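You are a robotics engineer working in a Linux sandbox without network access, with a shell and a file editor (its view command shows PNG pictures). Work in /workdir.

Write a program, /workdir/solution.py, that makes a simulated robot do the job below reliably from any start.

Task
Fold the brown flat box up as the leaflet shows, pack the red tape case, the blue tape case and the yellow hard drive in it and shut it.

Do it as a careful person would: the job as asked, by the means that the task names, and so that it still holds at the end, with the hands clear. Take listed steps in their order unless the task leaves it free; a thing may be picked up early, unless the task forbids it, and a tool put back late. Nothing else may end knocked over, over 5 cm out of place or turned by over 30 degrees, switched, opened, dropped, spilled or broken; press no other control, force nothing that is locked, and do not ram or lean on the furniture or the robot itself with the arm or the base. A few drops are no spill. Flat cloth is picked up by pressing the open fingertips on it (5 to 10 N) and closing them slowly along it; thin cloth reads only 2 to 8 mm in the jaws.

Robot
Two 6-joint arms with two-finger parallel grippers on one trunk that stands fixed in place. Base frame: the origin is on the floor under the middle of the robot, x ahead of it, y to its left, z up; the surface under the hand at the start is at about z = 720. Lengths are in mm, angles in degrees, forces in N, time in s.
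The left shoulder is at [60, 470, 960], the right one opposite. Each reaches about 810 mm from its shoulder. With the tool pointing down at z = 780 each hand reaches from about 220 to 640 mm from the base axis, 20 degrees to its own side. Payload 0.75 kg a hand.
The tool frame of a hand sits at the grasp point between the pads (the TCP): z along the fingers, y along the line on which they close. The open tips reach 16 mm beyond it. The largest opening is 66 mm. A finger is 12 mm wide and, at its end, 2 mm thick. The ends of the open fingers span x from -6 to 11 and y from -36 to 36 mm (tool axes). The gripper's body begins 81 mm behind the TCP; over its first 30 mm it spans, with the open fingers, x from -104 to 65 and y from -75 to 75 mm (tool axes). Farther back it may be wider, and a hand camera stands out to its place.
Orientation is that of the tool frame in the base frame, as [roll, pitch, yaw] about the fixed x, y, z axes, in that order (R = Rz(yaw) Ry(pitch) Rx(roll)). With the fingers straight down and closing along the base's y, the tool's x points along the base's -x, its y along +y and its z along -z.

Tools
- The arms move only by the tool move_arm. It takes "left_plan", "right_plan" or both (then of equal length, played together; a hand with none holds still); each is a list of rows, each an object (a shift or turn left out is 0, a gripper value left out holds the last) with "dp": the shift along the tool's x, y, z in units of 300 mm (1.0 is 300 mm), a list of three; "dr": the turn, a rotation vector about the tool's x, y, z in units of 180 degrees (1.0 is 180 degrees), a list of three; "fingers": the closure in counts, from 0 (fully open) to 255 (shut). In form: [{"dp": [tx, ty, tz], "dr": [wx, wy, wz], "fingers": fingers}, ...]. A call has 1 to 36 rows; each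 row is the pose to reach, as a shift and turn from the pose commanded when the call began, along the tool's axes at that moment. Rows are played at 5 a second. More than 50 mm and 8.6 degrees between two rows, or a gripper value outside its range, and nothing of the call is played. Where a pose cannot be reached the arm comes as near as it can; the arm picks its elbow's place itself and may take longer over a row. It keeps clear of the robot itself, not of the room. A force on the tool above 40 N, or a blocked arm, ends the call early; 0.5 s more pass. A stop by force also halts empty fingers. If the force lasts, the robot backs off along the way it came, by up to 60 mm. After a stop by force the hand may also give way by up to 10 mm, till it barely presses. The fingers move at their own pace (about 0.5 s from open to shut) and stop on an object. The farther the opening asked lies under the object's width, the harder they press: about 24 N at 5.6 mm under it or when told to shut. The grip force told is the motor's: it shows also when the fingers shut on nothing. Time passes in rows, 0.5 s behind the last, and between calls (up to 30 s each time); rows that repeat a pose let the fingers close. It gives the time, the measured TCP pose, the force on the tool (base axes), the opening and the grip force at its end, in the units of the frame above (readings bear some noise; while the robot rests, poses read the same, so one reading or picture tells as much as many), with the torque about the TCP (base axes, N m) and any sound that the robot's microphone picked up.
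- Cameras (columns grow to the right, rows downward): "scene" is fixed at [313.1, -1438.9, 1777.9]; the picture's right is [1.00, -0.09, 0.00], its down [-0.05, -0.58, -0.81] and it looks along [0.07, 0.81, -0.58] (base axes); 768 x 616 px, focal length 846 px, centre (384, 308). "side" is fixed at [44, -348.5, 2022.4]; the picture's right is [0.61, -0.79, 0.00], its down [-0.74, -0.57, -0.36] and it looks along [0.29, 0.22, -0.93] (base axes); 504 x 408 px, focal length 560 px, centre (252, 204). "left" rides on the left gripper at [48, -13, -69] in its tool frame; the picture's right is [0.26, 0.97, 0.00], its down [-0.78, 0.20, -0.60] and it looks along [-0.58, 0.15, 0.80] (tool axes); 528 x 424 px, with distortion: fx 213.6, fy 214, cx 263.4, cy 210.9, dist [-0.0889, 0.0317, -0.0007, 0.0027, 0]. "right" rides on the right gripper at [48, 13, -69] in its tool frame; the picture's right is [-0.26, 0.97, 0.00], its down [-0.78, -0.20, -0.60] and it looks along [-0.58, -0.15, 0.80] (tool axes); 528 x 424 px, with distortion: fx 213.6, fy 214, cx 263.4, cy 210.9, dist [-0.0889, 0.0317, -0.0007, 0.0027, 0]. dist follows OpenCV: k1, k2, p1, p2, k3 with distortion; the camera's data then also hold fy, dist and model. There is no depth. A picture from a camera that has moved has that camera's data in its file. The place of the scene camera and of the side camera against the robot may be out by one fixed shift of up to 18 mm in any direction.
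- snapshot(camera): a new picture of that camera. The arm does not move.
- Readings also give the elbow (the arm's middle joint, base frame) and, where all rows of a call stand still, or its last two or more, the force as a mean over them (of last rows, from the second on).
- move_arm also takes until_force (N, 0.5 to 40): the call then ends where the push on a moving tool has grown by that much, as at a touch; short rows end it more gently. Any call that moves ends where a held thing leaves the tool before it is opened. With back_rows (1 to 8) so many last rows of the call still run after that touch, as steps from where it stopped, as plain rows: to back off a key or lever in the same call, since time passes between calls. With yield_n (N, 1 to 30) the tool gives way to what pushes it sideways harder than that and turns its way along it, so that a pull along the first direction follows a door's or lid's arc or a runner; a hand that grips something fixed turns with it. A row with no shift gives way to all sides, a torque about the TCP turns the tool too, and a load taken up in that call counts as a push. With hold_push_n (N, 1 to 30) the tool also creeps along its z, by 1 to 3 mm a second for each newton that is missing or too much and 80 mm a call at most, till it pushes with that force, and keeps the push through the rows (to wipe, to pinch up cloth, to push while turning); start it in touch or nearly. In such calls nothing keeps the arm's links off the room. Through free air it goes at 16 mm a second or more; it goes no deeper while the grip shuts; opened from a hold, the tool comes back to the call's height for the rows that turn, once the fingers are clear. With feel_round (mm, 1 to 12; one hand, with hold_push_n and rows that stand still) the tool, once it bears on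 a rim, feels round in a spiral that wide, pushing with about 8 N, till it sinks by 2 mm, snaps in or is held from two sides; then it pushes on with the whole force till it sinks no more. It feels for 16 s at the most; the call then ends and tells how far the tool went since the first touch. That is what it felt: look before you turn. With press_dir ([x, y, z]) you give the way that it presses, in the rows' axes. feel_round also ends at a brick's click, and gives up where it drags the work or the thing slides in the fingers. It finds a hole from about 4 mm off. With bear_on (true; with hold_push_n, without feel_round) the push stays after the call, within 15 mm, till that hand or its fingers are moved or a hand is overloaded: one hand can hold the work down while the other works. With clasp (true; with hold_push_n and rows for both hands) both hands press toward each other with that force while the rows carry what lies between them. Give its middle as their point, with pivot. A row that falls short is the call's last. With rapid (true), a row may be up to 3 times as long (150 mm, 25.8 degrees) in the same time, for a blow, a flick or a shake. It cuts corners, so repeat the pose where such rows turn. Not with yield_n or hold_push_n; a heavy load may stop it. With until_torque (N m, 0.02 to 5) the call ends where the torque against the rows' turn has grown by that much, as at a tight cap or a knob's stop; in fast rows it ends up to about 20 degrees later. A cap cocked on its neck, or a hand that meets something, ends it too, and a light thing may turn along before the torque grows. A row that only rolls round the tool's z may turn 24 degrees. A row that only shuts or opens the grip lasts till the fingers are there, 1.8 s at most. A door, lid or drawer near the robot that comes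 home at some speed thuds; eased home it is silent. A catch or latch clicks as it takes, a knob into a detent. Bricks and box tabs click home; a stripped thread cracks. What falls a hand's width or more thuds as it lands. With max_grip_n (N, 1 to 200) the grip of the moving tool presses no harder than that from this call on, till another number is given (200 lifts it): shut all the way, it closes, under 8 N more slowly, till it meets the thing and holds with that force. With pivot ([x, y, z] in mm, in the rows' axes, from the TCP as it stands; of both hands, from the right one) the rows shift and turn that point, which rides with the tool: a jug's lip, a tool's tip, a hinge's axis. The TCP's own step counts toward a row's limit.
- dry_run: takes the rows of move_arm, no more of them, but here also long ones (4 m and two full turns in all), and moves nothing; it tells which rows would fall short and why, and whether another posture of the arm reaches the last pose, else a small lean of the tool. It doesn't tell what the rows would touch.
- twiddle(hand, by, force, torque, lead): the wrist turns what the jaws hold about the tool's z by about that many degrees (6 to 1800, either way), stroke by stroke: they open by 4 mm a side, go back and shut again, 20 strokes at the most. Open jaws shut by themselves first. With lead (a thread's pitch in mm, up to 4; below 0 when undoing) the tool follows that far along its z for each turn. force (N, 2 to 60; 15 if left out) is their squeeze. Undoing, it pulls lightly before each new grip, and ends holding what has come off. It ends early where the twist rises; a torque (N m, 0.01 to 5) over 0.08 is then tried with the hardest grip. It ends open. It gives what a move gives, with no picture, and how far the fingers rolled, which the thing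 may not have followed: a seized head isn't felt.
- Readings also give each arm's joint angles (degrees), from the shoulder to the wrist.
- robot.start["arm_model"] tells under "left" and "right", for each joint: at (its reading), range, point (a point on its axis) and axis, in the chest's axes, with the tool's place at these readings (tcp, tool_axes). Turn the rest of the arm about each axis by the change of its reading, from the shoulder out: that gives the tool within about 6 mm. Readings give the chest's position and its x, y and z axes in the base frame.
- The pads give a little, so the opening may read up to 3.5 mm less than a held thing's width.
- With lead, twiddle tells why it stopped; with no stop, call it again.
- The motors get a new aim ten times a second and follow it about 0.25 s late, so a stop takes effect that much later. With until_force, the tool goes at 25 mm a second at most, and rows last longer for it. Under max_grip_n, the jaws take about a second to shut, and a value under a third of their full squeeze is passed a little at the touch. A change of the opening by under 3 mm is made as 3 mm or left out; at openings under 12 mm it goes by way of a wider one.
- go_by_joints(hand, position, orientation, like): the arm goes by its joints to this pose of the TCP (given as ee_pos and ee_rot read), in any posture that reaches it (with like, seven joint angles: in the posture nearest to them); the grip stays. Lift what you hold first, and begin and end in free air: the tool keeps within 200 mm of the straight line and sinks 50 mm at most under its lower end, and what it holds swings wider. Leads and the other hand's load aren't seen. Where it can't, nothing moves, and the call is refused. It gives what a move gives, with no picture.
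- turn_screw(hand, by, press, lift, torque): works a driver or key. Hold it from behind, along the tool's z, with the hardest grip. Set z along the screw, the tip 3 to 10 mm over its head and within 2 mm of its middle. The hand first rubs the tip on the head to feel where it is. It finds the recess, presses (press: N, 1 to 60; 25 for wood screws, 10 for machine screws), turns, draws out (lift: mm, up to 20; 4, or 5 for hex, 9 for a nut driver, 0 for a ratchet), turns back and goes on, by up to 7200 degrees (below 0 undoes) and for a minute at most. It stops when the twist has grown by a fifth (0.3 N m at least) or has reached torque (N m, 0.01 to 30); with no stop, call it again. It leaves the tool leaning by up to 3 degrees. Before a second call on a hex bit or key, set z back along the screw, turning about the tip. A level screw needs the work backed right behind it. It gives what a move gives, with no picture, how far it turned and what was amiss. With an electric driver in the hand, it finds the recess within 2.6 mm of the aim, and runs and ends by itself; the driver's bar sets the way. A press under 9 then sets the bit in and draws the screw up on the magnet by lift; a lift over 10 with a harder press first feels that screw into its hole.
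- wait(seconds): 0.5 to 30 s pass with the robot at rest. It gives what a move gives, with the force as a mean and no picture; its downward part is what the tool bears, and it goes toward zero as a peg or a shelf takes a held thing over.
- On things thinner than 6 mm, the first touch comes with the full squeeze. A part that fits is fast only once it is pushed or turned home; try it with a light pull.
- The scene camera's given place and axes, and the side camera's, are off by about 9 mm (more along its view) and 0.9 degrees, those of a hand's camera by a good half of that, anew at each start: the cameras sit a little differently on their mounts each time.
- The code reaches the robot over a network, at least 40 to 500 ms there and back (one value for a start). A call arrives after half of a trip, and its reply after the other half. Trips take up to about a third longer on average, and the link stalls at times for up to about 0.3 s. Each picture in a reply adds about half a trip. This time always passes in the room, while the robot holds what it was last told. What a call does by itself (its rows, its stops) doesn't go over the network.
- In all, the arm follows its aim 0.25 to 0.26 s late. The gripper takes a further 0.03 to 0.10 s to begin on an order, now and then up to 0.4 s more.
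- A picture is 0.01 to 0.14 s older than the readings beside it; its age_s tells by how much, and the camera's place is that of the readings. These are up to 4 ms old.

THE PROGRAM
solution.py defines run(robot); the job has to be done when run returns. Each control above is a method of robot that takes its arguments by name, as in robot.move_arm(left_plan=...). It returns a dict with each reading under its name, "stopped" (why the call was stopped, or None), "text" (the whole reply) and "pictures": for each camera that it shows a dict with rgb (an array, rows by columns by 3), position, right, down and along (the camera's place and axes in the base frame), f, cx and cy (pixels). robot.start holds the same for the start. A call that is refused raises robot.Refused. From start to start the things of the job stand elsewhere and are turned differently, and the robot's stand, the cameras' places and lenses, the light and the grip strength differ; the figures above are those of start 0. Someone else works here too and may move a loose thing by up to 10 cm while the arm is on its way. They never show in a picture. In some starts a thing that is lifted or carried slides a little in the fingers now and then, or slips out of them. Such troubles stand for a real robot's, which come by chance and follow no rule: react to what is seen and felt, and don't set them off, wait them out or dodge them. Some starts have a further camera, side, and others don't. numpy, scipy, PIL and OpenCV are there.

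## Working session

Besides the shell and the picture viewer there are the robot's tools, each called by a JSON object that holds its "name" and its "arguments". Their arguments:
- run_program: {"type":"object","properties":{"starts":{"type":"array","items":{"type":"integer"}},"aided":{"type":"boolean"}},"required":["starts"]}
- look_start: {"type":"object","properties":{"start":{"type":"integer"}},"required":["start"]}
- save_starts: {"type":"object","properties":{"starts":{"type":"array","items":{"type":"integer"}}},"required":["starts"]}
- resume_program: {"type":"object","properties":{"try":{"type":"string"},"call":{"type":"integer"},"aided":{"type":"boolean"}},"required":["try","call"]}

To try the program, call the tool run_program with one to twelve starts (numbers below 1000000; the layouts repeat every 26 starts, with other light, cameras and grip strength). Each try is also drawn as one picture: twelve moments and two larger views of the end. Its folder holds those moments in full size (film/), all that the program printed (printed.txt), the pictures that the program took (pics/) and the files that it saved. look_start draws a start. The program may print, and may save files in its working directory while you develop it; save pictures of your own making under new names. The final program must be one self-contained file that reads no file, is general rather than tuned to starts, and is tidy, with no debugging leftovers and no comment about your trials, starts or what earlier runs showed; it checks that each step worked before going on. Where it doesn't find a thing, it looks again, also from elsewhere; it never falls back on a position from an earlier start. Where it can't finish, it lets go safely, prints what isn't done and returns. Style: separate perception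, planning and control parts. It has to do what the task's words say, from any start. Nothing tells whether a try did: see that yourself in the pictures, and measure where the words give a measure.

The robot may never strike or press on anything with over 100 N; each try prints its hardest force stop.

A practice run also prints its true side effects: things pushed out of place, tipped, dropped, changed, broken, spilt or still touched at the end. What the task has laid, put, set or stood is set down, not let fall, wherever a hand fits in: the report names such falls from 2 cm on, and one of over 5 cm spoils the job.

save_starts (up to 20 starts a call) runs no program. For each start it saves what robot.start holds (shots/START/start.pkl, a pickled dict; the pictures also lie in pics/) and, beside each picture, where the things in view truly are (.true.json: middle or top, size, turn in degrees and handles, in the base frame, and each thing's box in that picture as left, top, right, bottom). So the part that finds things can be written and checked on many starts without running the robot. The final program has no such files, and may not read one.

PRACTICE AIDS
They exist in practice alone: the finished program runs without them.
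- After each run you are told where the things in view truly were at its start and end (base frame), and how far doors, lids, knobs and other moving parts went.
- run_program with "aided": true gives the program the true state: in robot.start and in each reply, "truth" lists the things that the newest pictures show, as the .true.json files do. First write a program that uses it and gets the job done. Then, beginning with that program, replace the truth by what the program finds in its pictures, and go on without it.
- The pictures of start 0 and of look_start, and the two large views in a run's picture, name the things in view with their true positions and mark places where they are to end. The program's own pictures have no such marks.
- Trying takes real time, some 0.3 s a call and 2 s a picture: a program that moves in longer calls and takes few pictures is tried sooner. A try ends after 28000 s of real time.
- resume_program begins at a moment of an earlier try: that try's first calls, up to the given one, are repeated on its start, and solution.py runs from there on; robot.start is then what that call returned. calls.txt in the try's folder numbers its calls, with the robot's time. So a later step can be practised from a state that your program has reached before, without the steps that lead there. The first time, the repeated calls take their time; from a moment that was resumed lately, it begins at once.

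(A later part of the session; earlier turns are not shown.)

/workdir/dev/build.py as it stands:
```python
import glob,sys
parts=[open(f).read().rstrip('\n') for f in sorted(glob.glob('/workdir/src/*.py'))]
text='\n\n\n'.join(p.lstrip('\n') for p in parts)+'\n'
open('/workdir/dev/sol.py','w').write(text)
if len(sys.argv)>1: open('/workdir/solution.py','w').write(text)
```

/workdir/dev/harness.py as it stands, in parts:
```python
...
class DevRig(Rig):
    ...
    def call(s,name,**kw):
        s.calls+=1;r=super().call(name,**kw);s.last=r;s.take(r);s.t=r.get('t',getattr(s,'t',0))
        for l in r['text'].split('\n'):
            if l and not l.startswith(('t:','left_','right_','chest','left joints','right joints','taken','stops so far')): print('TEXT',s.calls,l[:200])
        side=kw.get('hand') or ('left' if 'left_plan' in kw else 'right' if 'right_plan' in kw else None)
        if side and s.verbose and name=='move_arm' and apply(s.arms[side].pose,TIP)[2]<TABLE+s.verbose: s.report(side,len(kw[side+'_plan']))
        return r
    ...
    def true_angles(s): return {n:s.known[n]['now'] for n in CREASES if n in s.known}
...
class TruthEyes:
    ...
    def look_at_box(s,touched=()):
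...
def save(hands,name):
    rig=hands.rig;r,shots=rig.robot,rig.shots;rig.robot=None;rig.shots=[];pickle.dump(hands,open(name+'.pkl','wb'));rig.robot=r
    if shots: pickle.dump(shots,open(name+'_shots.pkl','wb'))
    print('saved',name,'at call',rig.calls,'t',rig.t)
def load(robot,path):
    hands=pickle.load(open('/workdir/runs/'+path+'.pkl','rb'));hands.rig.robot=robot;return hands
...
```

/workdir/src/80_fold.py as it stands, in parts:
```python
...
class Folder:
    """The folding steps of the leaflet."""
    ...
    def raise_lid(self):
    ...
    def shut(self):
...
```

```bash
cd /workdir; cat src/60_control.py src/70_hands.py
```

```text
# ======================================================================================================
# Control
# ======================================================================================================

STIFFNESS = np.array([5.5, 3.4, 3.9, 1.6, 2.0, 1.0])    # N m for a degree


def droop(side, q, load=np.zeros(6)):
    """How far each joint rests beyond its command, and how far friction holds it back, in degrees.

    Pressing down takes weight off the shoulder, and friction with it.
    """
    reach = np.linalg.norm((chain(side, q)[1] - SHOULDER[side])[:2])
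    relief = np.clip(1 - load[1] / 7.5, 0.5, 1)
    return (np.array([0, 0.175 + 0.0026 * reach, 0.41, 0, 0, 0]),
            np.array([0.18, (0.025 + 0.0026 * reach) * relief, 0.46, 0.26, 0.33, 0.25]))


def read_pose(reply, side):
    R = Rotation.from_euler("xyz", reply[side + "_ee_rot"], degrees=True).as_matrix()
    return pose(reply[side + "_ee_pos"], R)


def read_joints(reply, side):
    """The six joint angles, refined by the tool's pose, which is read more finely."""
    q = np.delete(np.array(reply[side + "_joint angles"], float), 2)
    fine = joints_for(side, read_pose(reply, side), q)
    return fine if fine is not None and np.abs(fine - q).max() < 0.6 else q


def as_row(step, gap):
    return {"dp": list(step[:3, 3] / 300), "dr": list(rotvec(step[:3, :3]) / 180),
            "fingers": int(round(np.clip(255 * (1 - gap / OPEN), 0, 255)))}


class Arm:
    """One arm's readings, and the commands that make its soft joints reach a key."""

    def __init__(self, side, start):
        self.side = side
        self.offset = np.zeros(6)       # true joint angles less read ones
        self.read(start)
        self.wanted_gap = OPEN
        self.give_up()

    def read(self, reply):
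        self.q = read_joints(reply, self.side)
        self.force = np.array(reply[self.side + "_contact_force"])
        self.gap = reply[self.side + "_finger_gap"]

    def give_up(self):
        """Takes the arm as it stands for the aim, as the robot does after a stop."""
        self.aim, self.command = self.q.copy(), tool_pose(self.side, self.q)
        self.sense, self.load, self.push, self.at = np.zeros(6), np.zeros(6), NO_PUSH, 0.0

    @property
    def joints(self):
        return self.q + self.offset

    @property
    def pose(self):
        return tool_pose(self.side, self.joints)

    @property
    def key(self):
        return Key(tool_pose(self.side, self.aim + self.offset), self.wanted_gap, self.push, self.at)

    @property
    def shape(self):
        return ArmShape.at(self.side, self.joints, self.gap)

    @property
    def miss(self):
        """How far the fingertips stand from where they should."""
        return apply(self.pose, TIP) - apply(self.key.pose, TIP)

    def command_for(self, key):
        q = joints_for(self.side, key.pose, self.aim + self.offset)
        if q is None or (q < JOINT_RANGE[:, 0] + 2).any() or (q > JOINT_RANGE[:, 1] - 2).any():
            raise Mishap(f"a pose is out of the {self.side} hand's reach")
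        torque = jacobian(self.side, q, TIP + [0, key.at, 0]).T @ key.push * np.degrees(1e-3)
        self.push, self.at = key.push, key.at
        return self.command_for_joints(q, torque / STIFFNESS)

    def command_for_joints(self, q, load):
        q = q - self.offset
        self.sense = np.clip(self.sense + (q + load - self.aim - self.load) / 0.15, -1, 1)
        self.aim, self.load = q, load
        sag, friction = droop(self.side, q, load)
        return q + load - sag + friction * self.sense

    def corrected_command(self):
        """The command that takes out what is left of each joint's error."""
        error = np.where(np.abs(self.aim - self.q) < 0.08, 0.0, self.aim - self.q)
        sag, friction = droop(self.side, self.aim, self.load)
        onward = joints_for(self.side, self.command, self.q) + error
        back = self.aim + self.load - sag + 0.8 * friction * np.sign(error)
        command = np.where(error * self.sense < 0, back, onward)
        self.sense = np.where(error != 0, np.sign(error), self.sense)
        return command


class Rig:
    """The robot's calls: keys in, rows out. A call that is stopped or refused raises Mishap."""

    def __init__(self, robot):
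        self.robot = robot
        self.arms = {side: Arm(side, robot.start) for side in SIDES}
        self.heard = ""

    def call(self, name, **arguments):
        try:
            reply = getattr(self.robot, name)(**arguments)
        except self.robot.Refused as refusal:
            raise Mishap(f"{name} was refused: {refusal}") from None
        if "left_ee_pos" in reply:
            for arm in self.arms.values():
                arm.read(reply)
        self.heard += " ".join(line for line in reply["text"].lower().splitlines() if line.startswith("heard"))
        return reply

    def picture(self, camera):
        return self.call("snapshot", camera=camera)["pictures"][camera]

    def jump(self, side, q):
        """Goes by the joints, through free air."""
        arm = self.arms[side]
        command = arm.command_for_joints(q, np.zeros(6))
        T, arm.push = tool_pose(side, command), NO_PUSH
        try:
            reply = self.call("go_by_joints", hand=side, position=list(T[:3, 3]), like=list(np.insert(command, 2, 0)),
                              orientation=list(Rotation.from_matrix(T[:3, :3]).as_euler("xyz", degrees=True)))
            if reply["stopped"]:
                raise Mishap(f"the {side} arm was stopped: {reply['stopped']}")
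        except Mishap:
            arm.give_up()
            raise
        arm.command = T

    def follow(self, side, keys, step=12.0, turn=7.0, dwell=0, fingers=True, **options):
        """Moves through keys (in the base frame), by about 'step' mm and 'turn' degrees a row."""
        arm, rows = self.arms[side], []
        for key in keys:
            last = arm.key
            distance, angle = apart(last.pose, key.pose)
            count = int(np.ceil(max(distance / step, angle / turn, np.linalg.norm(key.push - last.push) / 7, 1) - 0.05))
            for t in np.arange(1, count + 1) / count:
                between = last.toward(key, t)
                if fingers:
                    arm.wanted_gap = between.gap
                rows.append((tool_pose(side, arm.command_for(between)), arm.wanted_gap))
        self.play(side, rows + rows[-1:] * dwell, **options)

    def grip(self, side, gap, force=200, rows=3):
        arm = self.arms[side]
        arm.wanted_gap = gap
        self.play(side, [(arm.command, gap)] * rows, max_grip_n=force)

    def settle(self, side, within=1.5):
        arm = self.arms[side]
        for _ in range(3):
            if np.linalg.norm(arm.miss) > within:
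                self.play(side, [(tool_pose(side, arm.corrected_command()), arm.wanted_gap)])

    def play(self, side, rows, carrying=False, **options):
        """Plays commanded poses with their openings. Card that slides out of the jaws is no reason to stop."""
        arm, slips = self.arms[side], 0
        while rows:
            plan, done, last, back = [], [], arm.command, inv(arm.command)
            for index, (T, gap) in enumerate(rows):
                count = int(max(np.divide(apart(last, T), (48, 8.3)))) + 1
                plan += [(blend(last, T, i / count), gap) for i in range(1, count + 1)]
                done += [index] * (count - 1) + [index + 1]
                last = T
            plan = plan[:36]
            try:
                reply = self.call("move_arm", **{side + "_plan": [as_row(back @ T, gap) for T, gap in plan]}, **options)
                stop = reply["stopped"] or "out of reach" * ("out of reach" in reply["text"])
                if stop and (carrying or slips > 3 or "left the tool" not in stop):
                    raise Mishap(f"the {side} arm was stopped: {stop}")
            except Mishap:
                arm.give_up()
                raise
            if stop:
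                row = re.search(r"row (\d+)", stop)
                arm.command, slips = read_pose(reply, side), slips + 1
                rows = rows[([0] + done)[int(row[1]) - 1 if row else len(plan) - 1]:]
            else:
                arm.command, rows = plan[-1][0], rows[done[len(plan) - 1]:]


class Hands:
    """The moves that all steps share: going to the work, landing, holding the box down and sliding it."""

    def __init__(self, rig, eyes, scene):
        self.rig, self.eyes, self.scene = rig, eyes, scene
        self.arms = rig.arms
        self.hold = None        # the plan of the hand that holds the box down

    def on_box(self, keys):
        return [key.moved(self.scene.box) for key in keys]

    def travel(self, side, q, but=None):
        arm = self.arms[side]
        if np.abs(q - arm.aim - arm.offset).max() > 1.5:
            for stop in route(side, arm.joints, q, arm.gap, self.scene, self.arms[OTHER[side]].shape, but):
                self.rig.jump(side, stop)

    def park(self, side):
        self.travel(side, joints_for(side, PARK[side]))

    def clear_of(self, choice):
        """Parks the other hand if it is idle and in the way of a plan."""
        other = OTHER[choice.plan.side]
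        if not (self.hold and self.hold.side == other) and choice.shape.distance_to_arm(self.arms[other].shape) < 60:
            self.park(other)

    def go_to(self, choice, but=None):
        """Takes a hand to where its plan hovers."""
        self.clear_of(choice)
        self.travel(choice.plan.side, choice.joints[0], but)

    def land(self, side, key, press=0.0, within=1.5):
        """Comes down on a key from where the hand hovers."""
        if abs(key.gap - self.arms[side].wanted_gap) > 6:
            self.rig.grip(side, key.gap, rows=2)
        self.rig.follow(side, [key.above(HOVER), key.above(8)], step=20, max_grip_n=200)
        self.rig.settle(side, within)
        self.rig.follow(side, [key.above(4), key] + [key.pressing(press)] * (press > 0), step=4)

    def rise(self, side, gap=None, height=HOVER):
        key = self.arms[side].key.above(0)
        free = key._replace(gap=key.gap if gap is None else gap)
        self.rig.follow(side, [key, key.above(3), free.above(6), free.above(12), free.above(height)], step=20, max_grip_n=200)

    def let_go(self):
        if self.hold:
            side, self.hold = self.hold.side, None
            self.rise(side, height=HOVER + 15)

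    def recover(self):
        """After a mishap: opens the hands that are low, lifts them, and looks again."""
        self.hold = None
        for side, arm in self.arms.items():
            height = TABLE + 90 - apply(arm.pose, TIP)[2]
            if height > 0:
                arm.give_up()
                self.rise(side, min(arm.gap + 14, OPEN) if arm.gap > 2 else 0.0, max(height, 15))
        self.eyes.look_at_box()

    def with_travel(self, plans):
        """The same plans, dearer by the way that each hand has to go."""
        def way(plan):
            distance, angle = apart(self.arms[plan.side].pose, self.scene.box @ plan.keys[0].pose)
            return min(distance / 150 + angle / 30, 3.0)
        return [plan._replace(cost=plan.cost + way(plan)) for plan in plans]

    def choose(self, step):
        """Chooses the plans of a step, keeping the present hold if it will do."""
        step = step._replace(work=self.with_travel(step.work))
        if any(plan is self.hold for plan in step.hold):
            work, hold, room = step._replace(hold=[self.hold]).choose(self.scene)
            if room > 3:
                return work, hold, room
        return step.choose(self.scene)

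    def prepare(self, step):
        """Makes room for a step, sets the holding hand and brings the working one over its work. Gives its plan."""
        for _ in range(4):
            work, hold, room = self.choose(step)
            if room < 2 and self.make_room([step]):
                continue
            if room < 0:
                raise Mishap("no hand can get at the work")
            planned = self.scene.box
            if not (hold and hold.plan is self.hold):
                self.let_go()
                if hold and not self.take_hold(hold, planned):
                    continue
            self.go_to(work)
            self.eyes.look_at_box()
            if self.still_at(planned):
                return work.plan
            self.let_go()
        raise Mishap("the box does not stay where it is seen")

    def still_at(self, planned):
        distance, angle = apart(planned, self.scene.box)
        return distance < 14 and angle < 4

    def take_hold(self, choice, planned):
        self.go_to(choice)
        self.eyes.look_at_box()
        if not self.still_at(planned):
            return False
        self.land(choice.plan.side, self.on_box(choice.plan.keys)[-1], press=choice.plan.style or 0, within=4)
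        self.hold = choice.plan
        return True

    def make_room(self, steps):
        """Slides the box to the nearest place that leaves these steps enough room. Tells whether it moved."""
        grips = list(wall_grip_plans(self.scene))
        handle = Step(grips or list(hold_plans([(0, 0), (60, 0)])))
        choice = self.choose(handle)[0]
        place = better_place(self.scene, steps, choice.plan, (0, -10, 10, -20, 20, -30, 30) if grips else (0,))
        if place is None or choice.room < 0:
            return False
        self.let_go()
        planned, side = self.scene.box, choice.plan.side
        self.go_to(choice)
        self.eyes.look_at_box()
        if self.still_at(planned):
            key = choice.plan.keys[-1]
            self.land(side, key.moved(self.scene.box), press=0 if grips else 13, within=3)
            if grips:
                self.rig.grip(side, 0)
            else:
                key = key.pressing(13)
            way = [key.moved(blend(self.scene.box, lying(place), t)) for t in np.linspace(0, 1, 5)[1:]]
            self.rig.follow(side, way, turn=4, fingers=False)
            self.scene.box = lying(place)
            self.rig.grip(side, key.gap, rows=2)
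            self.rise(side)
            self.eyes.look_at_box()
        return True
```

```bash
cd /workdir; cat src/80_fold.py; cat dev/harness.py; cat solution.py
```

```text
# ======================================================================================================
# The job
# ======================================================================================================

SQUEEZE, EDGE_PINCH = 8, 13
SETTING = 8.0       # seconds for which a crease is held bent, so that it springs back less


def spring_back(angle):
    """Where a crease comes to rest after it has been bent to this angle."""
    return max(0.62 * angle - 8, 0.0)


class Folder:
    """The folding steps of the leaflet."""

    def __init__(self, hands):
        self.hands, self.rig, self.eyes, self.scene = hands, hands.rig, hands.eyes, hands.scene
        self.angles = hands.scene.angles

    def until(self, done, attempt, what, tries):
        """Repeats an attempt until the pictures show that it is done."""
        for _ in range(tries):
            if done():
                return
            try:
                attempt()
            except Mishap as mishap:
                print(f"{what}: {mishap}")
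                self.hands.recover()
        if not done():
            raise Stuck(f"could not {what}")

    # ---- sides, wings and the tuck flap

    def fold_flap(self, name, goal, end):
        def attempt():
            plan = self.hands.prepare(Step(list(flap_plans(name, self.scene.bend(name), end))))
            self.roll_flap(plan.side, plan.style, name, end)
            self.eyes.look_at_box(touched=[name])

        self.until(lambda: self.scene.bend(name) >= goal, attempt, f"fold the {name} up", 9)

    def roll_flap(self, side, jaws, name, end):
        arm, length, rest = self.rig.arms[side], flap_length(name), max(self.scene.bend(name), 0.0)
        start = flap_start(jaws, length, rest)
        self.hands.land(side, start.moved(self.scene.box), press=12 if rest <= FLAT else 14)
        try:
            if rest <= FLAT:
                self.lift_flat_flap(side, jaws, length, rest)
            else:
                self.turn_raised_flap(side, flap_roll(jaws, length, rest, start.gap - 5, end))
        except Mishap as mishap:
            print(f"the {name}: {mishap}")
        arm.wanted_gap = arm.gap
        keys = flap_release(jaws, inv(self.scene.box) @ arm.pose, min(arm.gap, OPEN))
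        self.rig.follow(side, self.hands.on_box(keys), max_grip_n=200)
        self.hands.rise(side)

    def lift_flat_flap(self, side, jaws, length, rest):
        arm = self.rig.arms[side]
        self.rig.grip(side, 0, force=EDGE_PINCH, rows=1)
        if arm.gap < length - 14:
            raise Mishap("the finger missed the edge")
        keys = self.hands.on_box(flap_roll(jaws, length, rest, arm.gap, 180).values())
        out = (self.scene.box @ jaws.crease)[:3, 0]
        shift = pose(out * ((apply(arm.pose, TIP) - apply(keys[0].pose, TIP)) @ out))
        self.scene.box, keys = shift @ self.scene.box, [key.moved(shift) for key in keys]
        self.rig.follow(side, keys[:4], turn=5, fingers=False)
        self.rig.follow(side, keys[4:], turn=5, fingers=False, max_grip_n=SQUEEZE)

    def turn_raised_flap(self, side, roll):
        tight = lambda low, high, by: self.hands.on_box([key._replace(gap=key.gap - by) for angle, key in roll.items()
                                                         if low <= angle < high])
        self.rig.follow(side, tight(0, 113, 5), turn=5, max_grip_n=SQUEEZE)
        if max(roll) >= 113:
            self.rig.follow(side, tight(113, 180, 2.5), max_grip_n=200)
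            self.rig.call("wait", seconds=SETTING)

    # ---- the ears

    def ear_step(self, name):
        return Step(list(ear_plans(name, self.angles[name])), HOLDS)

    def fold_ears(self):
        def attempt():
            plan = self.hands.prepare(self.ear_step(name))
            way = lambda *span: self.hands.on_box(ear_way(name, plan.style, np.linspace(*span)))
            keys = way(self.angles[name] - 8, EAR_END, 14)
            self.rig.grip(plan.side, EAR_GAP, rows=1)
            self.rig.follow(plan.side, [keys[0].above(HOVER + 10), keys[0].above(15)], step=20)
            self.rig.follow(plan.side, keys, dwell=10)
            back = way(EAR_END, 62, 5)
            self.rig.follow(plan.side, back + [back[-1].above(HOVER + 10)], step=20)
            self.angles[name] = 78.0
            self.eyes.look_at_box(touched=[name])

        if any(self.angles[name] < 62 for name in EARS):
            self.hands.make_room([self.ear_step(name) for name in EARS])
        for name in sorted(EARS, key=lambda name: "front" in name):
            self.until(lambda: self.angles[name] >= 62, attempt, f"turn the {name} in", 4)
        self.hands.let_go()

    # ---- the front

    def front_locked(self):
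        return self.angles["front"] > 80 and self.scene.bend("top") > 165

    def close_front(self):
        def attempt():
            self.fold_flap("top", 56, 122)
            steps = [Step(list(front_plans(max(self.angles["front"], 27))), REAR_HOLDS)]
            if self.angles["front"] < 16:
                steps.append(Step(list(front_lift_plans(self.scene.bend("top"))), REAR_HOLDS))
            if min(step.choose(self.scene)[2] for step in steps) < 5:
                self.hands.make_room(steps)
            self.until(lambda: self.angles["front"] >= 16, self.lift_front, "lift the front wall", 3)
            rest = self.angles["front"]
            self.roll_front(self.hands.prepare(Step(list(front_plans(rest)), REAR_HOLDS)).style, rest)
            self.eyes.look_at_box(touched=["front", "top", "inner"])

        self.until(self.front_locked, attempt, "lock the front wall", 5)

    def lift_front(self):
        top = self.scene.bend("top")
        jaws = self.hands.prepare(Step(list(front_lift_plans(top)), REAR_HOLDS)).style
        keys = self.hands.on_box(front_lift(jaws, top))
        self.rig.grip("left", keys[0].gap, rows=1)
        self.rig.follow("left", [backed_off(keys[0], 60), keys[0]], step=15)
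        self.rig.grip("left", 0)
        self.rig.follow("left", keys[1:] + keys[-1:] * 5 + [keys[4], backed_off(keys[3], 0)], step=8, fingers=False)
        self.rig.grip("left", 34, rows=2)
        self.rig.follow("left", [backed_off(keys[3], 50)], step=20, fingers=False)
        self.angles["front"] = 28.0
        self.eyes.look_at_box(touched=["front", "top"])

    def roll_front(self, jaws, rest):
        hands, rig, side = self.hands, self.rig, "left"
        keys, squeeze = hands.on_box(front_raise(jaws, rest) + front_roll(jaws)), Squeeze.of(jaws)
        rig.grip(side, OPEN, rows=1)
        rig.follow(side, keys[:2], step=20)
        rig.settle(side, 2.0)
        rig.follow(side, keys[2:], step=8)
        rig.follow(side, hands.on_box(squeeze.down), step=4, dwell=2)
        rig.heard = ""
        rig.follow(side, hands.on_box(squeeze.shut), step=3, dwell=3)
        for _ in range(4):
            if rig.arms[side].gap > 13:
                rig.follow(side, hands.on_box(squeeze.rock), step=4, dwell=2)
        rig.follow(side, hands.on_box(squeeze.seat), step=4, dwell=2)
        rig.grip(side, 0, force=12)
        self.clicked = "click" in rig.heard
        self.angles.update(front=90.0, top=85.0, inner=95.0)
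        rig.follow(side, [rig.arms[side].key.above(2)])
        rig.grip(side, 30, rows=2)
        hands.rise(side, 30)

    # ---- the back wall and the lid

    def raise_lid(self):
        def attempt():
            tuck = self.angles["tuck"]
            jaws = self.hands.prepare(Step(list(lid_lift_plans(tuck)), HOLDS)).style
            keys = self.hands.on_box(lid_lift(jaws, tuck))
            self.hands.land("right", keys[0]._replace(gap=30.0), within=3)
            self.rig.grip("right", 0)
            self.rig.follow("right", keys[1:], step=20, fingers=False, dwell=10)
            self.rig.follow("right", keys[-2:3:-1], step=20, fingers=False)
            self.rig.grip("right", 40, rows=2)
            self.rig.follow("right", [backed_off(keys[4], 45)], step=20, fingers=False)
            self.angles["back"] = 47.0
            self.eyes.look_at_box(touched=["back", "lid"])

        self.until(lambda: self.angles["back"] > 25, attempt, "raise the back wall", 3)
        self.hands.let_go()

    def shut(self):
        rest = self.angles["back"] + self.angles["lid"]
        plan = self.hands.prepare(Step(list(lid_sweep_plans(rest)), list(stop_plans())))
        keys = self.hands.on_box(lid_sweep(plan.style, np.linspace(rest - 22, 180, 18)))
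        self.rig.grip("right", 0, rows=1)
        self.rig.follow("right", [backed_off(keys[0], 110), keys[0]], step=20)
        if self.rig.verbose:
            for key in keys[1:]:
                self.rig.follow("right", [key], step=15)
        self.rig.follow("right", keys[1:] * (not self.rig.verbose) + [keys[-1].pressing(10)], step=15, dwell=10)
        self.hands.rise("right")
        self.hands.let_go()
        self.eyes.look_at_box(touched=["back", "lid"])


HOLDS = list(hold_plans([(0, 0), (0, -45), (0, 45), (45, 0), (-45, 0)]))
REAR_HOLDS = list(hold_plans([(0, 30), (0, 48), (40, 40), (-40, 40)], ["right"]))
"""dev harness: truth in place of perception, logging, save/load"""
import sys,pickle,traceback,time
import sol
from sol import *
np.set_printoptions(precision=1,suppress=True,linewidth=220)
NAMES={'front wall':'front','wall top':'top','inner wall':'inner','back wall':'back','lid flap':'tuck','right lid wing':'right wing','left lid wing':'left wing',
 'sideR':'right side','sideL':'left side','fearR':'right front ear','fearL':'left front ear','bearR':'right back ear','bearL':'left back ear','wingR':'right wing','wingL':'left wing'}
def short(n): return ''.join(w[0] for w in n.split()) if ' ' in n else n[:2]
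def things(truth):
    return {NAMES.get(n,n):t for t in truth or [] for n in [t['name'].replace('brown flat box ','').replace('brown flat ','')]}
def hinge_mid(n):
    p=PANELS[n];ax=np.abs(p.axis);on=p.outline[np.abs((p.outline-p.hinge)@ax[::-1])<1]@ax
    return np.r_[np.array(p.hinge)*ax[::-1]+ax*(on.max()+on.min())/2,1.5]
class DevRig(Rig):
    calls=0;verbose=True
    def __init__(s,robot):
        super().__init__(robot);s.known={};s.now={};s.shots=[];s.take(robot.start)
    def take(s,r):
        s.now=things(r.get('truth'));s.known.update(s.now)
    def call(s,name,**kw):
        s.calls+=1;r=super().call(name,**kw);s.last=r;s.take(r);s.t=r.get('t',getattr(s,'t',0))
        for l in r['text'].split('\n'):
            if l and not l.startswith(('t:','left_','right_','chest','left joints','right joints','taken','stops so far')): print('TEXT',s.calls,l[:200])
        side=kw.get('hand') or ('left' if 'left_plan' in kw else 'right' if 'right_plan' in kw else None)
        if side and s.verbose and name=='move_arm' and apply(s.arms[side].pose,TIP)[2]<TABLE+s.verbose: s.report(side,len(kw[side+'_plan']))
        return r
    def log(s,side,r,tag=''):
        a=s.arms[side];c=joints_for(side,a.command,a.q);T=tool_pose(side,a.q)
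        Jr=np.array([rotvec(tool_pose(side,a.q+d)[:3,:3]@T[:3,:3].T) for d in np.eye(6)*1e-3]).T*1e3
        tau=jacobian(side,a.q,np.zeros(3)).T@a.force*np.degrees(1e-3)+Jr.T@np.array(r[side+'_torque'])
        s.__dict__.setdefault('data',[]).append(dict(tag=tag,side=side,cmd=c,q=a.q.copy(),tau=tau,F=a.force.copy(),aim=a.aim.copy(),sense=a.sense.copy(),load=a.load.copy(),push=a.push.copy()))
    def true_angles(s): return {n:s.known[n]['now'] for n in CREASES if n in s.known}
    def true_box(s):
        b=s.known['box'];x=np.array([*b['centre'][:2],b['yaw']]);F=panel_poses({**dict.fromkeys(CREASES,0.),**s.true_angles()})
        ns=[n for n in CREASES if 'pivot' in s.now.get(n,{}) and 'wing' not in n and 'ear' not in n]
        if len(ns)>2 and 'box' in s.now:
            P=np.array([apply(F[n],hinge_mid(n)) for n in ns]+[[0,0,1.5]]);Q=np.array([s.now[n]['pivot'] for n in ns]+[b['centre']])
            x=least_squares(lambda x:(apply(lying(x),P)-Q)[:,:2].ravel(),x).x
        return lying(x)
    def state(s):
        b=s.known.get('box',{});a=s.true_angles();last=getattr(s,'shown',{});ch={n:v for n,v in a.items() if abs(v-last.get(n,0))>=2.5};s.shown={**last,**ch}
        return 'box %s %s%s %s'%([int(v) for v in b.get('centre',[])[:2]],b.get('yaw'),' tilt%s'%b['tilt'] if b.get('tilt') else '',' '.join('%s=%.0f'%(short(n),v) for n,v in ch.items()))
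    def report(s,side,n):
        if 'box' not in s.known: return
        a=s.arms[side];B=s.true_box();f=lambda v:'[%s]'%' '.join('%.0f'%x for x in v)
        print('%d %s%d tip %s miss %s F %s gap %.0f | %s'%(s.calls,side[0],n,f(apply(inv(B)@a.pose,TIP)),f(a.miss@B[:3,:3]),f(a.force@B[:3,:3]),a.gap,s.state()))
class TruthEyes:
    def __init__(s,rig,scene,record=False): s.rig=rig;s.scene=scene;s.record=record
    def look_at_box(s,touched=()):
        rig=s.rig
        for cam in (('left','right','scene','side') if s.record else ('side',)):
            p=rig.picture(cam)
            if s.record: rig.shots.append((rig.calls,cam,p,{k:(a.q.copy(),a.gap) for k,a in rig.arms.items()},rig.true_box(),rig.true_angles()))
        s.scene.box=rig.true_box();s.scene.angles.update(rig.true_angles())
        for n,t in rig.known.items():
            if n in ITEM_SIZES: s.scene.items[n]=lying([*t['centre'][:2],t['yaw']],t['foot_top_z'][0])
            if n=='small work board': s.scene.bystanders['board']=Block(lying([*t['centre'][:2],t['yaw']],726),BOARD_SIZE/2)
        if touched: print(rig.calls,'look',rig.state())
def setup(robot,offsets=None,record=False):
    rig=DevRig(robot);rig.verbose=45;scene=Scene();eyes=TruthEyes(rig,scene,record)
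    for k,v in (offsets or {}).items(): rig.arms[k].offset=v
    return Hands(rig,eyes,scene)
def save(hands,name):
    rig=hands.rig;r,shots=rig.robot,rig.shots;rig.robot=None;rig.shots=[];pickle.dump(hands,open(name+'.pkl','wb'));rig.robot=r
    if shots: pickle.dump(shots,open(name+'_shots.pkl','wb'))
    print('saved',name,'at call',rig.calls,'t',rig.t)
def load(robot,path):
    hands=pickle.load(open('/workdir/runs/'+path+'.pkl','rb'));hands.rig.robot=robot;return hands
def guard(main):
    def run(robot):
        try: main(robot)
        except Exception: traceback.print_exc(file=sys.stdout)
        print(' '*3000)
    return run
import sys; sys.path.insert(0,'/workdir/dev')
from harness import *
@guard
def run(robot):
    hands=load(robot,'039_start17/front');rig=hands.rig;F=Folder(hands);S=hands.scene;rig.verbose=0
    F.fold_flap('right wing',74,150);F.fold_flap('left wing',74,150);save(hands,'wings')
    F.fold_flap('tuck',90,172);save(hands,'tuck')
```

```bash
cd /workdir; python3 dev/build.py; cat > solution.py <<'E'
import sys; sys.path.insert(0,'/workdir/dev')
from harness import *
@guard
def run(robot):
    hands=load(robot,'040_start17/tuck');rig=hands.rig;F=Folder(hands);S=hands.scene;rig.verbose=300
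    F.raise_lid();save(hands,'lid')
    F.shut();save(hands,'shut')
    rig.call('wait',seconds=5);hands.eyes.look_at_box(touched=['x']);print(rig.true_angles())
E
cat dev/last.sh; cat dev/emu.py
```

```text
#!/bin/bash
d=$(ls -d /workdir/runs/* | tail -${1:-1} | head -1); echo $d; grep -v '^ *$' $d/printed.txt | cut -c1-${2:-260}
"""My own rough physics model of box and arms, with the robot's call interface (design aid only)."""
import mujoco
from clear import *
from ctl import slerp
import sol
STIFF=np.array([5.5,3.4,3.9,1.6,2.,1.]);FRICTION=np.array([.18,.9,.46,.26,.33,.25]);sag=lambda k,q:sol.droop(k,q)[0]
LAG=5
def fmt(a): return ' '.join('%.6g'%v for v in np.ravel(a))
def crease_len(n):
    _,pt,ax,poly=PANELS[n];poly=np.array(poly,float);ax=np.array(ax,float);nr=np.array([-ax[1],ax[0]])
    on=poly[np.abs((poly-pt)@nr)<1]@ax;return on.max()-on.min()
def xml(place,mu,mut,kc,items):
    meshes=[];M=1e-3
    def panel(n,origin):
        par,pt,ax,poly=PANELS[n];o=np.array([0,0,0.]) if par is None else np.array([pt[0],pt[1],1.5])
        poly=np.array(poly,float)
        if n=='inner': poly=np.array(symmetric([(96.3,-167),(99.1,-126.3)]))
        V=np.array([[x,y,z] for x,y in poly for z in (0,3)])-o;meshes.append('<mesh name="%s" vertex="%s"/>'%(n,fmt(V*M)))
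        if par is None: s='<body name="floor" pos="%s" euler="0 0 %g"><freejoint name="box"/>'%(fmt(np.array([place[0],place[1],720])*M),place[2])
        else:
            k=kc/14.5*crease_len(n)*M*57.3
            s='<body name="%s" pos="%s"><joint name="%s" axis="%g %g 0" stiffness="%g" damping="%g" armature="2e-5" range="-90 178"/>'%(n,fmt((o-origin)*M),n,ax[0],ax[1],k,k*.012)
        G='density="170" contype="1" conaffinity="3" friction="%g"'%mut
        box=lambda x0,x1,y0,y1:'<geom type="box" pos="%s" size="%s" %s/>'%(fmt((np.array([(x0+x1)/2,(y0+y1)/2,1.5])-o)*M),fmt(np.array([x1-x0,y1-y0,3])*M/2),G)
        if n=='floor': s+=box(-101.5,101.5,-67.4,76.5)+box(-101.5,101.5,-76.5,-71.9)+box(-39,39,-71.9,-67.4)+box(74,101.5,-71.9,-67.4)+box(-101.5,-74,-71.9,-67.4)
        else: s+='<geom type="mesh" mesh="%s" %s/>'%(n,G)
        if n=='inner': s+=box(40,73,-169.9,-167)+box(-73,-40,-169.9,-167)
        return s+''.join(panel(c,o) for c,v in PANELS.items() if v[0]==n)+'</body>'
    box=panel('floor',np.zeros(3));arms='';act='';eq=''
    for sg in (1,-1):
        V=[(x,sg*y,16-b) for b,lo,hi in((0,-3.5,8.5),(66,-27,29)) for x in(lo,hi) for y in(.05*b,min(1.6+.42*b,26))]
        meshes.append('<mesh name="f%d" vertex="%s"/>'%(sg,fmt(np.array(V)*M)))
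    for side,s in SIGN.items():
        J=lambda i,ax:'<joint name="%s%d" axis="%s" frictionloss="%g" damping="%g" armature="%g" solreffriction=".005 1" solimpfriction=".99 .999 .001"/>'%(side,i,fmt(ax),FRICTION[i]*STIFF[i],STIFF[i]*57.3*.08,STIFF[i]*.05)
        I='<inertial pos="0 0 0" mass=".2" diaginertia="1e-3 1e-3 1e-3"/>';G='contype="2" conaffinity="0" priority="1" friction="%g" condim="4"'%mu
        F=''.join('<body name="%sf%d" gravcomp="1"><inertial pos="0 0 0" mass=".1" diaginertia="1e-4 1e-4 1e-4"/><joint name="%sf%d" type="slide" axis="0 %d 0" range="-.0003 .034" damping="100" armature="1"/><geom name="%sf%d" type="mesh" mesh="f%d" %s/></body>'%(side,g,side,g,g,side,g,g,G) for g in(1,-1))
        hand='<geom name="%srail" type="box" size=".02 .075 .0135" pos="0 0 -.0865" %s/><geom name="%sbracket" type="box" size=".04 .023 .02" pos="-.076 0 -.12" %s/><geom name="%scam" type="box" size=".013 .013 .011" pos=".052 %g -.075" %s/>'%(side,G,side,G,side,.013*s,G)
        arms+='<body pos="%s" gravcomp="1">%s%s%s<body pos=".06 0 .3" gravcomp="1">%s%s<body pos="0 0 .3" gravcomp="1">%s%s%s%s<body name="%stool" pos="0 0 .1998" gravcomp="1">%s%s%s</body></body></body></body>'%(fmt(SHOULDER[side]*M),I,J(0,[0,0,s]),J(1,[0,1,0]),I,J(2,[0,1,0]),I,J(3,[0,0,s]),J(4,[0,1,0]),J(5,[0,0,s]),side,I,hand,F)
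        act+=''.join('<position joint="%s%d" kp="%g"/>'%(side,i,STIFF[i]*57.3) for i in range(6))+'<position joint="%sf1" kp="17000" forcelimited="true" forcerange="-66 66"/>'%side
        eq+='<joint joint1="%sf1" joint2="%sf-1" solref=".005 1" solimp=".99 .999 .001"/>'%(side,side)
    its=''.join('<body name="item%d" pos="%s" euler="0 0 %g"><freejoint/><geom type="box" size="%s" mass=".07" contype="1" conaffinity="3" friction="%g"/></body>'%(i,fmt(np.array(p)*M),yaw,fmt(np.array(sz)*M/2),mut) for i,(p,yaw,sz) in enumerate(items))
    return '<mujoco><compiler angle="degree"/><option timestep=".002" integrator="implicitfast" cone="elliptic" impratio="10" noslip_iterations="2"/><default><geom solref=".005 1" solimp=".97 .995 .001"/></default><asset>%s</asset><worldbody><geom name="table" type="plane" size="2 2 .1" pos="0 0 .72" contype="1" conaffinity="3" friction="%g"/>%s%s%s</worldbody><actuator>%s</actuator><equality>%s</equality></mujoco>'%(''.join(meshes),mut,box,its,arms,act,eq)
class Emu:
    class Refused(Exception): pass
    def __init__(s,place=(420,-150,180),mu=.9,mut=.55,kc=1.5,angles=None,items=(),park=None,grip=33.):
        s.grip=grip
        s.m=mujoco.MjModel.from_xml_string(xml(place,mu,mut,kc,items));s.d=mujoco.MjData(s.m)
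        s.adr={n:s.m.joint(n).qposadr[0] for n in HINGES};s.ha=np.array(list(s.adr.values()));s.rho=np.zeros(len(s.ha))
        s.qa={k:np.array([s.m.joint(k+str(i)).qposadr[0] for i in range(6)]) for k in SIGN};s.u={k:7*i for i,k in enumerate(SIGN)}
        s.hist={};s.lag=LAG;s.qp={};s.cmd={};s.qc={};s.qf={};s.want={k:66. for k in SIGN};s.fg={k:66. for k in SIGN};s.limit={k:grip for k in SIGN};s.frames=[];s.film=False;s.latched=False;s.peak=0
        for i,n in enumerate(HINGES): s.rho[i]=(angles or {}).get(n,0);s.d.qpos[s.ha[i]]=np.radians(s.rho[i])
        s.jid=np.array([s.m.joint(n).id for n in HINGES]);s.k0=s.m.jnt_stiffness[s.jid].copy();s.far=np.maximum((np.abs(s.rho)+9)/.62,14.5);s.dof={k:np.array([s.m.joint(k+str(i)).dofadr[0] for i in range(6)]) for k in SIGN}
        for k in SIGN:
            s.put(k,ik(k,pose([300,-SIGN[k]*400,1000],np.diag([-1.,1,-1]))))
            for g in(1,-1): s.d.qpos[s.m.joint('%sf%d'%(k,g)).qposadr[0]]=.033
        s.run(.3);s.start=s.reply()
    def put(s,k,q): s.cmd[k]=fk(k,q);s.qc[k]=q.copy();s.qf[k]=q.copy();s.d.qpos[s.qa[k]]=np.radians(q+sag(k,q))
    def angles(s): return dict(zip(HINGES,np.degrees(s.d.qpos[s.ha])))
    def B(s): b=s.d.body('floor');return pose(b.xpos*1e3,b.xmat.reshape(3,3))
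    def gap(s,k): return sum(s.d.qpos[s.m.joint('%sf%d'%(k,g)).qposadr[0]] for g in(1,-1))*1e3
    def force(s,k):
        F=np.zeros(3);f=np.zeros(6)
        for i,c in enumerate(s.d.contact):
            for g,sg in((c.geom1,-1),(c.geom2,1)):
                if s.m.geom(g).name.startswith(k): mujoco.mj_contactForce(s.m,s.d,i,f);F+=sg*c.frame.reshape(3,3).T@f[:3]
        return F
    def run(s,t,to=None):
        s.sag={k:sag(k,s.qc[k]) for k in SIGN}
        play={k:np.zeros(6) for k in SIGN}
        for k in SIGN:
            load=-sol.jacobian(k,s.qc[k],sol.TIP).T@s.force(k)*np.degrees(1e-3)/STIFF;s.m.dof_frictionloss[s.dof[k]]=sol.droop(k,s.qc[k],load)[1]*STIFF
        n=int(round(t/.02));q0={k:v.copy() for k,v in s.qc.items()}
        for i in range(n):
            for k in SIGN:
                if to and k in to: s.qc[k]=q0[k]+(to[k]-q0[k])*(i+1)/n
                s.qf[k]+=(s.qc[k]-s.qf[k])*.13;h=s.hist.setdefault(k,[s.want[k]]*s.lag);h.append(s.want[k]);s.fg[k]+=np.clip(h.pop(0)-s.fg[k],-2.6,2.6)
                s.qp[k]=np.clip(s.qp.get(k,s.qf[k]),s.qf[k]-play[k],s.qf[k]+play[k]);s.d.ctrl[s.u[k]:s.u[k]+6]=np.radians(s.qp[k]+s.sag[k]);s.d.ctrl[s.u[k]+6]=(s.fg[k]-(6 if s.want[k]<.1 else 0))/2e3
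                s.m.actuator_forcerange[s.u[k]+6]=[-2*s.limit[k],2*s.limit[k]]
            th=np.degrees(s.d.qpos[s.ha]);s.far=np.maximum(s.far,np.abs(th));span=.38*s.far+9
            s.rho=np.clip(s.rho,th-np.maximum(.38*th+9,14.5),th+np.maximum(-.38*th+9,14.5));s.m.jnt_stiffness[s.jid]=s.k0*14.5/span*np.interp(s.far,[14.5,40],[1,.92])
            s.m.qpos_spring[s.ha]=np.radians(s.rho)
            a=s.angles()
            s.latched=abs(a['front']-90)<6 and a['top']+a['inner']>174 and a['top']>80
            mujoco.mj_step(s.m,s.d,10)
            if s.film and int(round(s.d.time/.02))%10==0: s.frames.append((s.d.time,s.d.geom_xpos.copy(),s.d.geom_xmat.copy(),s.angles()))
        s.peak=max(s.peak,*(np.linalg.norm(s.force(k)) for k in SIGN))
    def reply(s,stopped=None):
        r={'t':s.d.time,'stopped':stopped,'text':'','pictures':{}}
        for k in SIGN:
            q=np.degrees(s.d.qpos[s.qa[k]]);T=fk(k,q)
            r.update({k+'_ee_pos':T[:3,3],k+'_ee_rot':rpy(T[:3,:3]),k+'_joint angles':np.insert(q,2,0),k+'_contact_force':s.force(k),k+'_torque':np.zeros(3),k+'_finger_gap':s.gap(k),k+'_grasp_force':abs(s.d.actuator_force[s.u[k]+6])/2})
        B=s.B();r['truth']=[{'name':'box','centre':list(B[:3,3]+[0,0,1.5]),'yaw':round(rpy(B[:3,:3])[2],1),'tilt':int(np.degrees(np.arccos(min(1,B[2,2]))))}]+[{'name':n,'now':v} for n,v in s.angles().items()]
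        return r
    def move_arm(s,left_plan=None,right_plan=None,max_grip_n=None,**kw):
        plans={k:p for k,p in(('left',left_plan),('right',right_plan)) if p};base={k:s.cmd[k] for k in plans}
        for k in plans:
            if max_grip_n: s.limit[k]=min(s.grip,max_grip_n)
        for i in range(len(list(plans.values())[0])):
            to={}
            for k,p in plans.items():
                row=p[i];s.cmd[k]=base[k]@pose(np.array(row['dp'])*300,from_rotvec(np.array(row['dr'])*180));to[k]=ik(k,s.cmd[k],s.qc[k])
                if 'fingers' in row:
                    w=66*(1-row['fingers']/255);d=w-s.want[k]
                    if abs(d)>=3 or w<.1: s.want[k]=w
                    elif abs(d)>=1.5: s.want[k]=min(66,s.want[k]+3*np.sign(d))
            s.run(.2,to)
            for k in plans:
                if np.linalg.norm(s.force(k))>40:
                    for k in plans: q=np.degrees(s.d.qpos[s.qa[k]]);s.qc[k]=q;s.cmd[k]=fk(k,q)
                    s.run(.5);return s.reply('force limit in row %d'%(i+1))
        s.run(.9);return s.reply()
    def go_by_joints(s,hand,position,orientation,like):
        q=np.delete(like,2);s.cmd[hand]=fk(hand,q);s.run(1.,{hand:q});s.run(.8);return s.reply()
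    def wait(s,seconds): s.run(seconds);return s.reply()
    def snapshot(s,camera): return {'stopped':None,'text':'','truth':s.reply()['truth'],'pictures':{camera:None}}
    def draw(s,name,view,centre,n=12,scale=2.,size=(330,290),frames=None,cols=4,only=None):
        """view: rows right, up of the picture, in the base frame."""
        frames=frames or s.frames;view=np.array(view,float);tiles=[]
        for i in np.linspace(0,len(frames)-1,n).round().astype(int):
            t,X,Rm,a=frames[i];im=np.full((size[1],size[0],3),255,'u1');px=lambda P:(((P-centre)@view.T*[1,-1]*scale+np.array(size)/2)*16).astype('i4')
            if abs(view[1][2])>.9: y=px(np.array([[0,0,720.]]))[0,1]//16;cv2.line(im,(0,y),(size[0],y),(150,150,150))
            for g in range(1,s.m.ngeom):
                nm=s.m.geom(g).name or s.m.body(s.m.geom_bodyid[g]).name;hand=nm.startswith(('left','right'))
                if only and not hand and not nm.startswith(only): continue
                if s.m.geom_dataid[g]>=0: m=s.m.geom_dataid[g];V=s.m.mesh_vert[s.m.mesh_vertadr[m]:s.m.mesh_vertadr[m]+s.m.mesh_vertnum[m]]
                else: V=np.array([[x,y,z] for x in(-1,1) for y in(-1,1) for z in(-1,1)])*s.m.geom_size[g]
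                cv2.polylines(im,[cv2.convexHull(px((V@Rm[g].reshape(3,3).T+X[g])*1e3))],True,(200,0,0) if hand else (0,140,0) if 'ear' in nm else (0,0,200) if 'wing' in nm else (20,70,130),1,cv2.LINE_AA,4)
            cv2.putText(im,'%.1f '%t+' '.join('%s%.0f'%(k[:2]+k[-1]*(k[-1] in'RL'),v) for k,v in a.items() if abs(v)>3 and (not only or k.startswith(only)))[:50],(2,12),0,.36,(0,0,0));cv2.rectangle(im,(0,0),(size[0]-1,size[1]-1),(0,0,0));tiles.append(im)
        cv2.imwrite('/workdir/viz/'+name+'.png',np.vstack([np.hstack(tiles[i:i+cols]) for i in range(0,n,cols)]))
```

{"name": "resume_program", "arguments": {"try": "040_start17", "call": 646, "aided": true}}

```text
start 17: the program ran to its end; ended at 980 s after 134 calls; force stops 1, the hardest at 40 N; side effects: masters is still touched; picture: runs/041_start17/film.png
truly, at the start (base frame, mm): brown flat box middle [400.0, -77.0, 721.0], turned -178.0 degrees; red tape case middle [481.0, 347.0, 740.0], turned 28.0 degrees; brown flat box inside top [400.0, -79.0, 723.0], turned -178.0 degrees; blue tape case middle [521.0, 272.0, 740.0], turned 28.0 degrees; yellow hard drive middle [561.0, 197.0, 740.0], turned 28.0 degrees; brown flat box right side middle [277.0, -81.0, 721.0], turned to 0.0 degrees (shut 90.0, open 0.0); brown flat box right front ear middle [274.0, 19.0, 721.0], turned to -0.0 degrees (shut 90.0, open 0.0); brown flat box right back ear middle [280.0, -178.0, 721.0], turned to 0.0 degrees (shut 90.0, open 0.0); brown flat box front wall middle [397.0, 21.0, 721.0], turned to -0.0 degrees (shut 90.0, open 0.0); brown flat box wall top middle [397.0, 46.0, 721.0], turned to -0.0 degrees (shut 90.0, open 0.0); brown flat box back wall middle [403.0, -176.0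, 721.0], turned to -0.0 degrees (shut 90.0, open 0.0); brown flat box inner wall middle [396.0, 70.0, 721.0], turned to 0.0 degrees (shut 90.0, open 0.0); brown flat box right lid wing middle [293.0, -275.0, 721.0], turned to 0.0 degrees (shut 90.0, open 0.0); brown flat box lid middle [406.0, -269.0, 721.0], turned to 0.0 degrees (shut 90.0, open 0.0); brown flat box left side middle [523.0, -74.0, 721.0], turned to 0.0 degrees (shut 90.0, open 0.0); small work board middle [521.0, 272.0, 726.0], turned 28.0 degrees
truly, at the end (base frame, mm): brown flat box middle [345.0, -53.0, 721.0], turned -144.0 degrees; red tape case middle [481.0, 347.0, 740.0], turned 28.0 degrees; brown flat box inside top [346.0, -54.0, 723.0], turned -144.0 degrees; blue tape case middle [521.0, 272.0, 740.0], turned 28.0 degrees; yellow hard drive middle [561.0, 197.0, 740.0], turned 28.0 degrees; brown flat box inner wall middle [303.0, 4.0, 743.0], turned to 84.1 degrees (shut 90.0, open 0.0); brown flat box front wall middle [299.0, 9.0, 743.0], turned to 89.3 degrees (shut 90.0, open 0.0); brown flat box wall top middle [301.0, 7.0, 764.0], turned to 94.9 degrees (shut 90.0, open 0.0); brown flat box left side middle [426.0, 8.0, 743.0], turned to 89.8 degrees (shut 90.0, open 0.0); brown flat box right side middle [263.0, -113.0, 743.0], turned to 89.8 degrees (shut 90.0, open 0.0); brown flat box back wall middle [403.0, -132.0, 722.0], turned to 0.2 degrees (shut 90.0, open 0.0); brown flat box left back ear middle [455.0, -71.0, 743.0], turned to 73.8 degrees (shut 90.0, open 0.0); brown flat box right back ear middle [329.0, -162.0, 743.0], turned to 76.7 degrees (shut 90.0, open 0.0); brown flat box lid flap middle [481.0, -238.0, 828.0], turned to 57.4 degrees (shut 90.0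, open 0.0); brown flat box right lid wing middle [364.0, -247.0, 781.0], turned to 82.3 degrees (shut 90.0, open 0.0); brown flat box lid middle [449.0, -194.0, 766.0], turned to 38.2 degrees (shut 90.0, open 0.0)
truly, parts that move: brown flat box right side turns from 90 (shut) to 0 (open) degrees: 0 at the start, 0 to 90.4 on the way, 89.8 at the end; brown flat box right front ear turns from 90 (shut) to 0 (open) degrees: -0 at the start, -0 to 89.5 on the way, 89.5 at the end; brown flat box right back ear turns from 90 (shut) to 0 (open) degrees: 0 at the start, 0 to 76.8 on the way, 76.7 at the end; brown flat box front wall turns from 90 (shut) to 0 (open) degrees: -0 at the start, -0 to 89.4 on the way, 89.3 at the end; brown flat box wall top turns from 90 (shut) to 0 (open) degrees: -0 at the start, -0 to 94.9 on the way, 94.9 at the end; brown flat box back wall turns from 90 (shut) to 0 (open) degrees: -0 at the start, -10.7 to 13.2 on the way, 0.2 at the end; brown flat box inner wall turns from 90 (shut) to 0 (open) degrees: 0 at the start, 0 to 98.2 on the way, 84.1 at the end; brown flat box right lid wing turns from 90 (shut) to 0 (open) degrees: 0 at the start, 0 to 160 on the way, 82.3 at the end
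```

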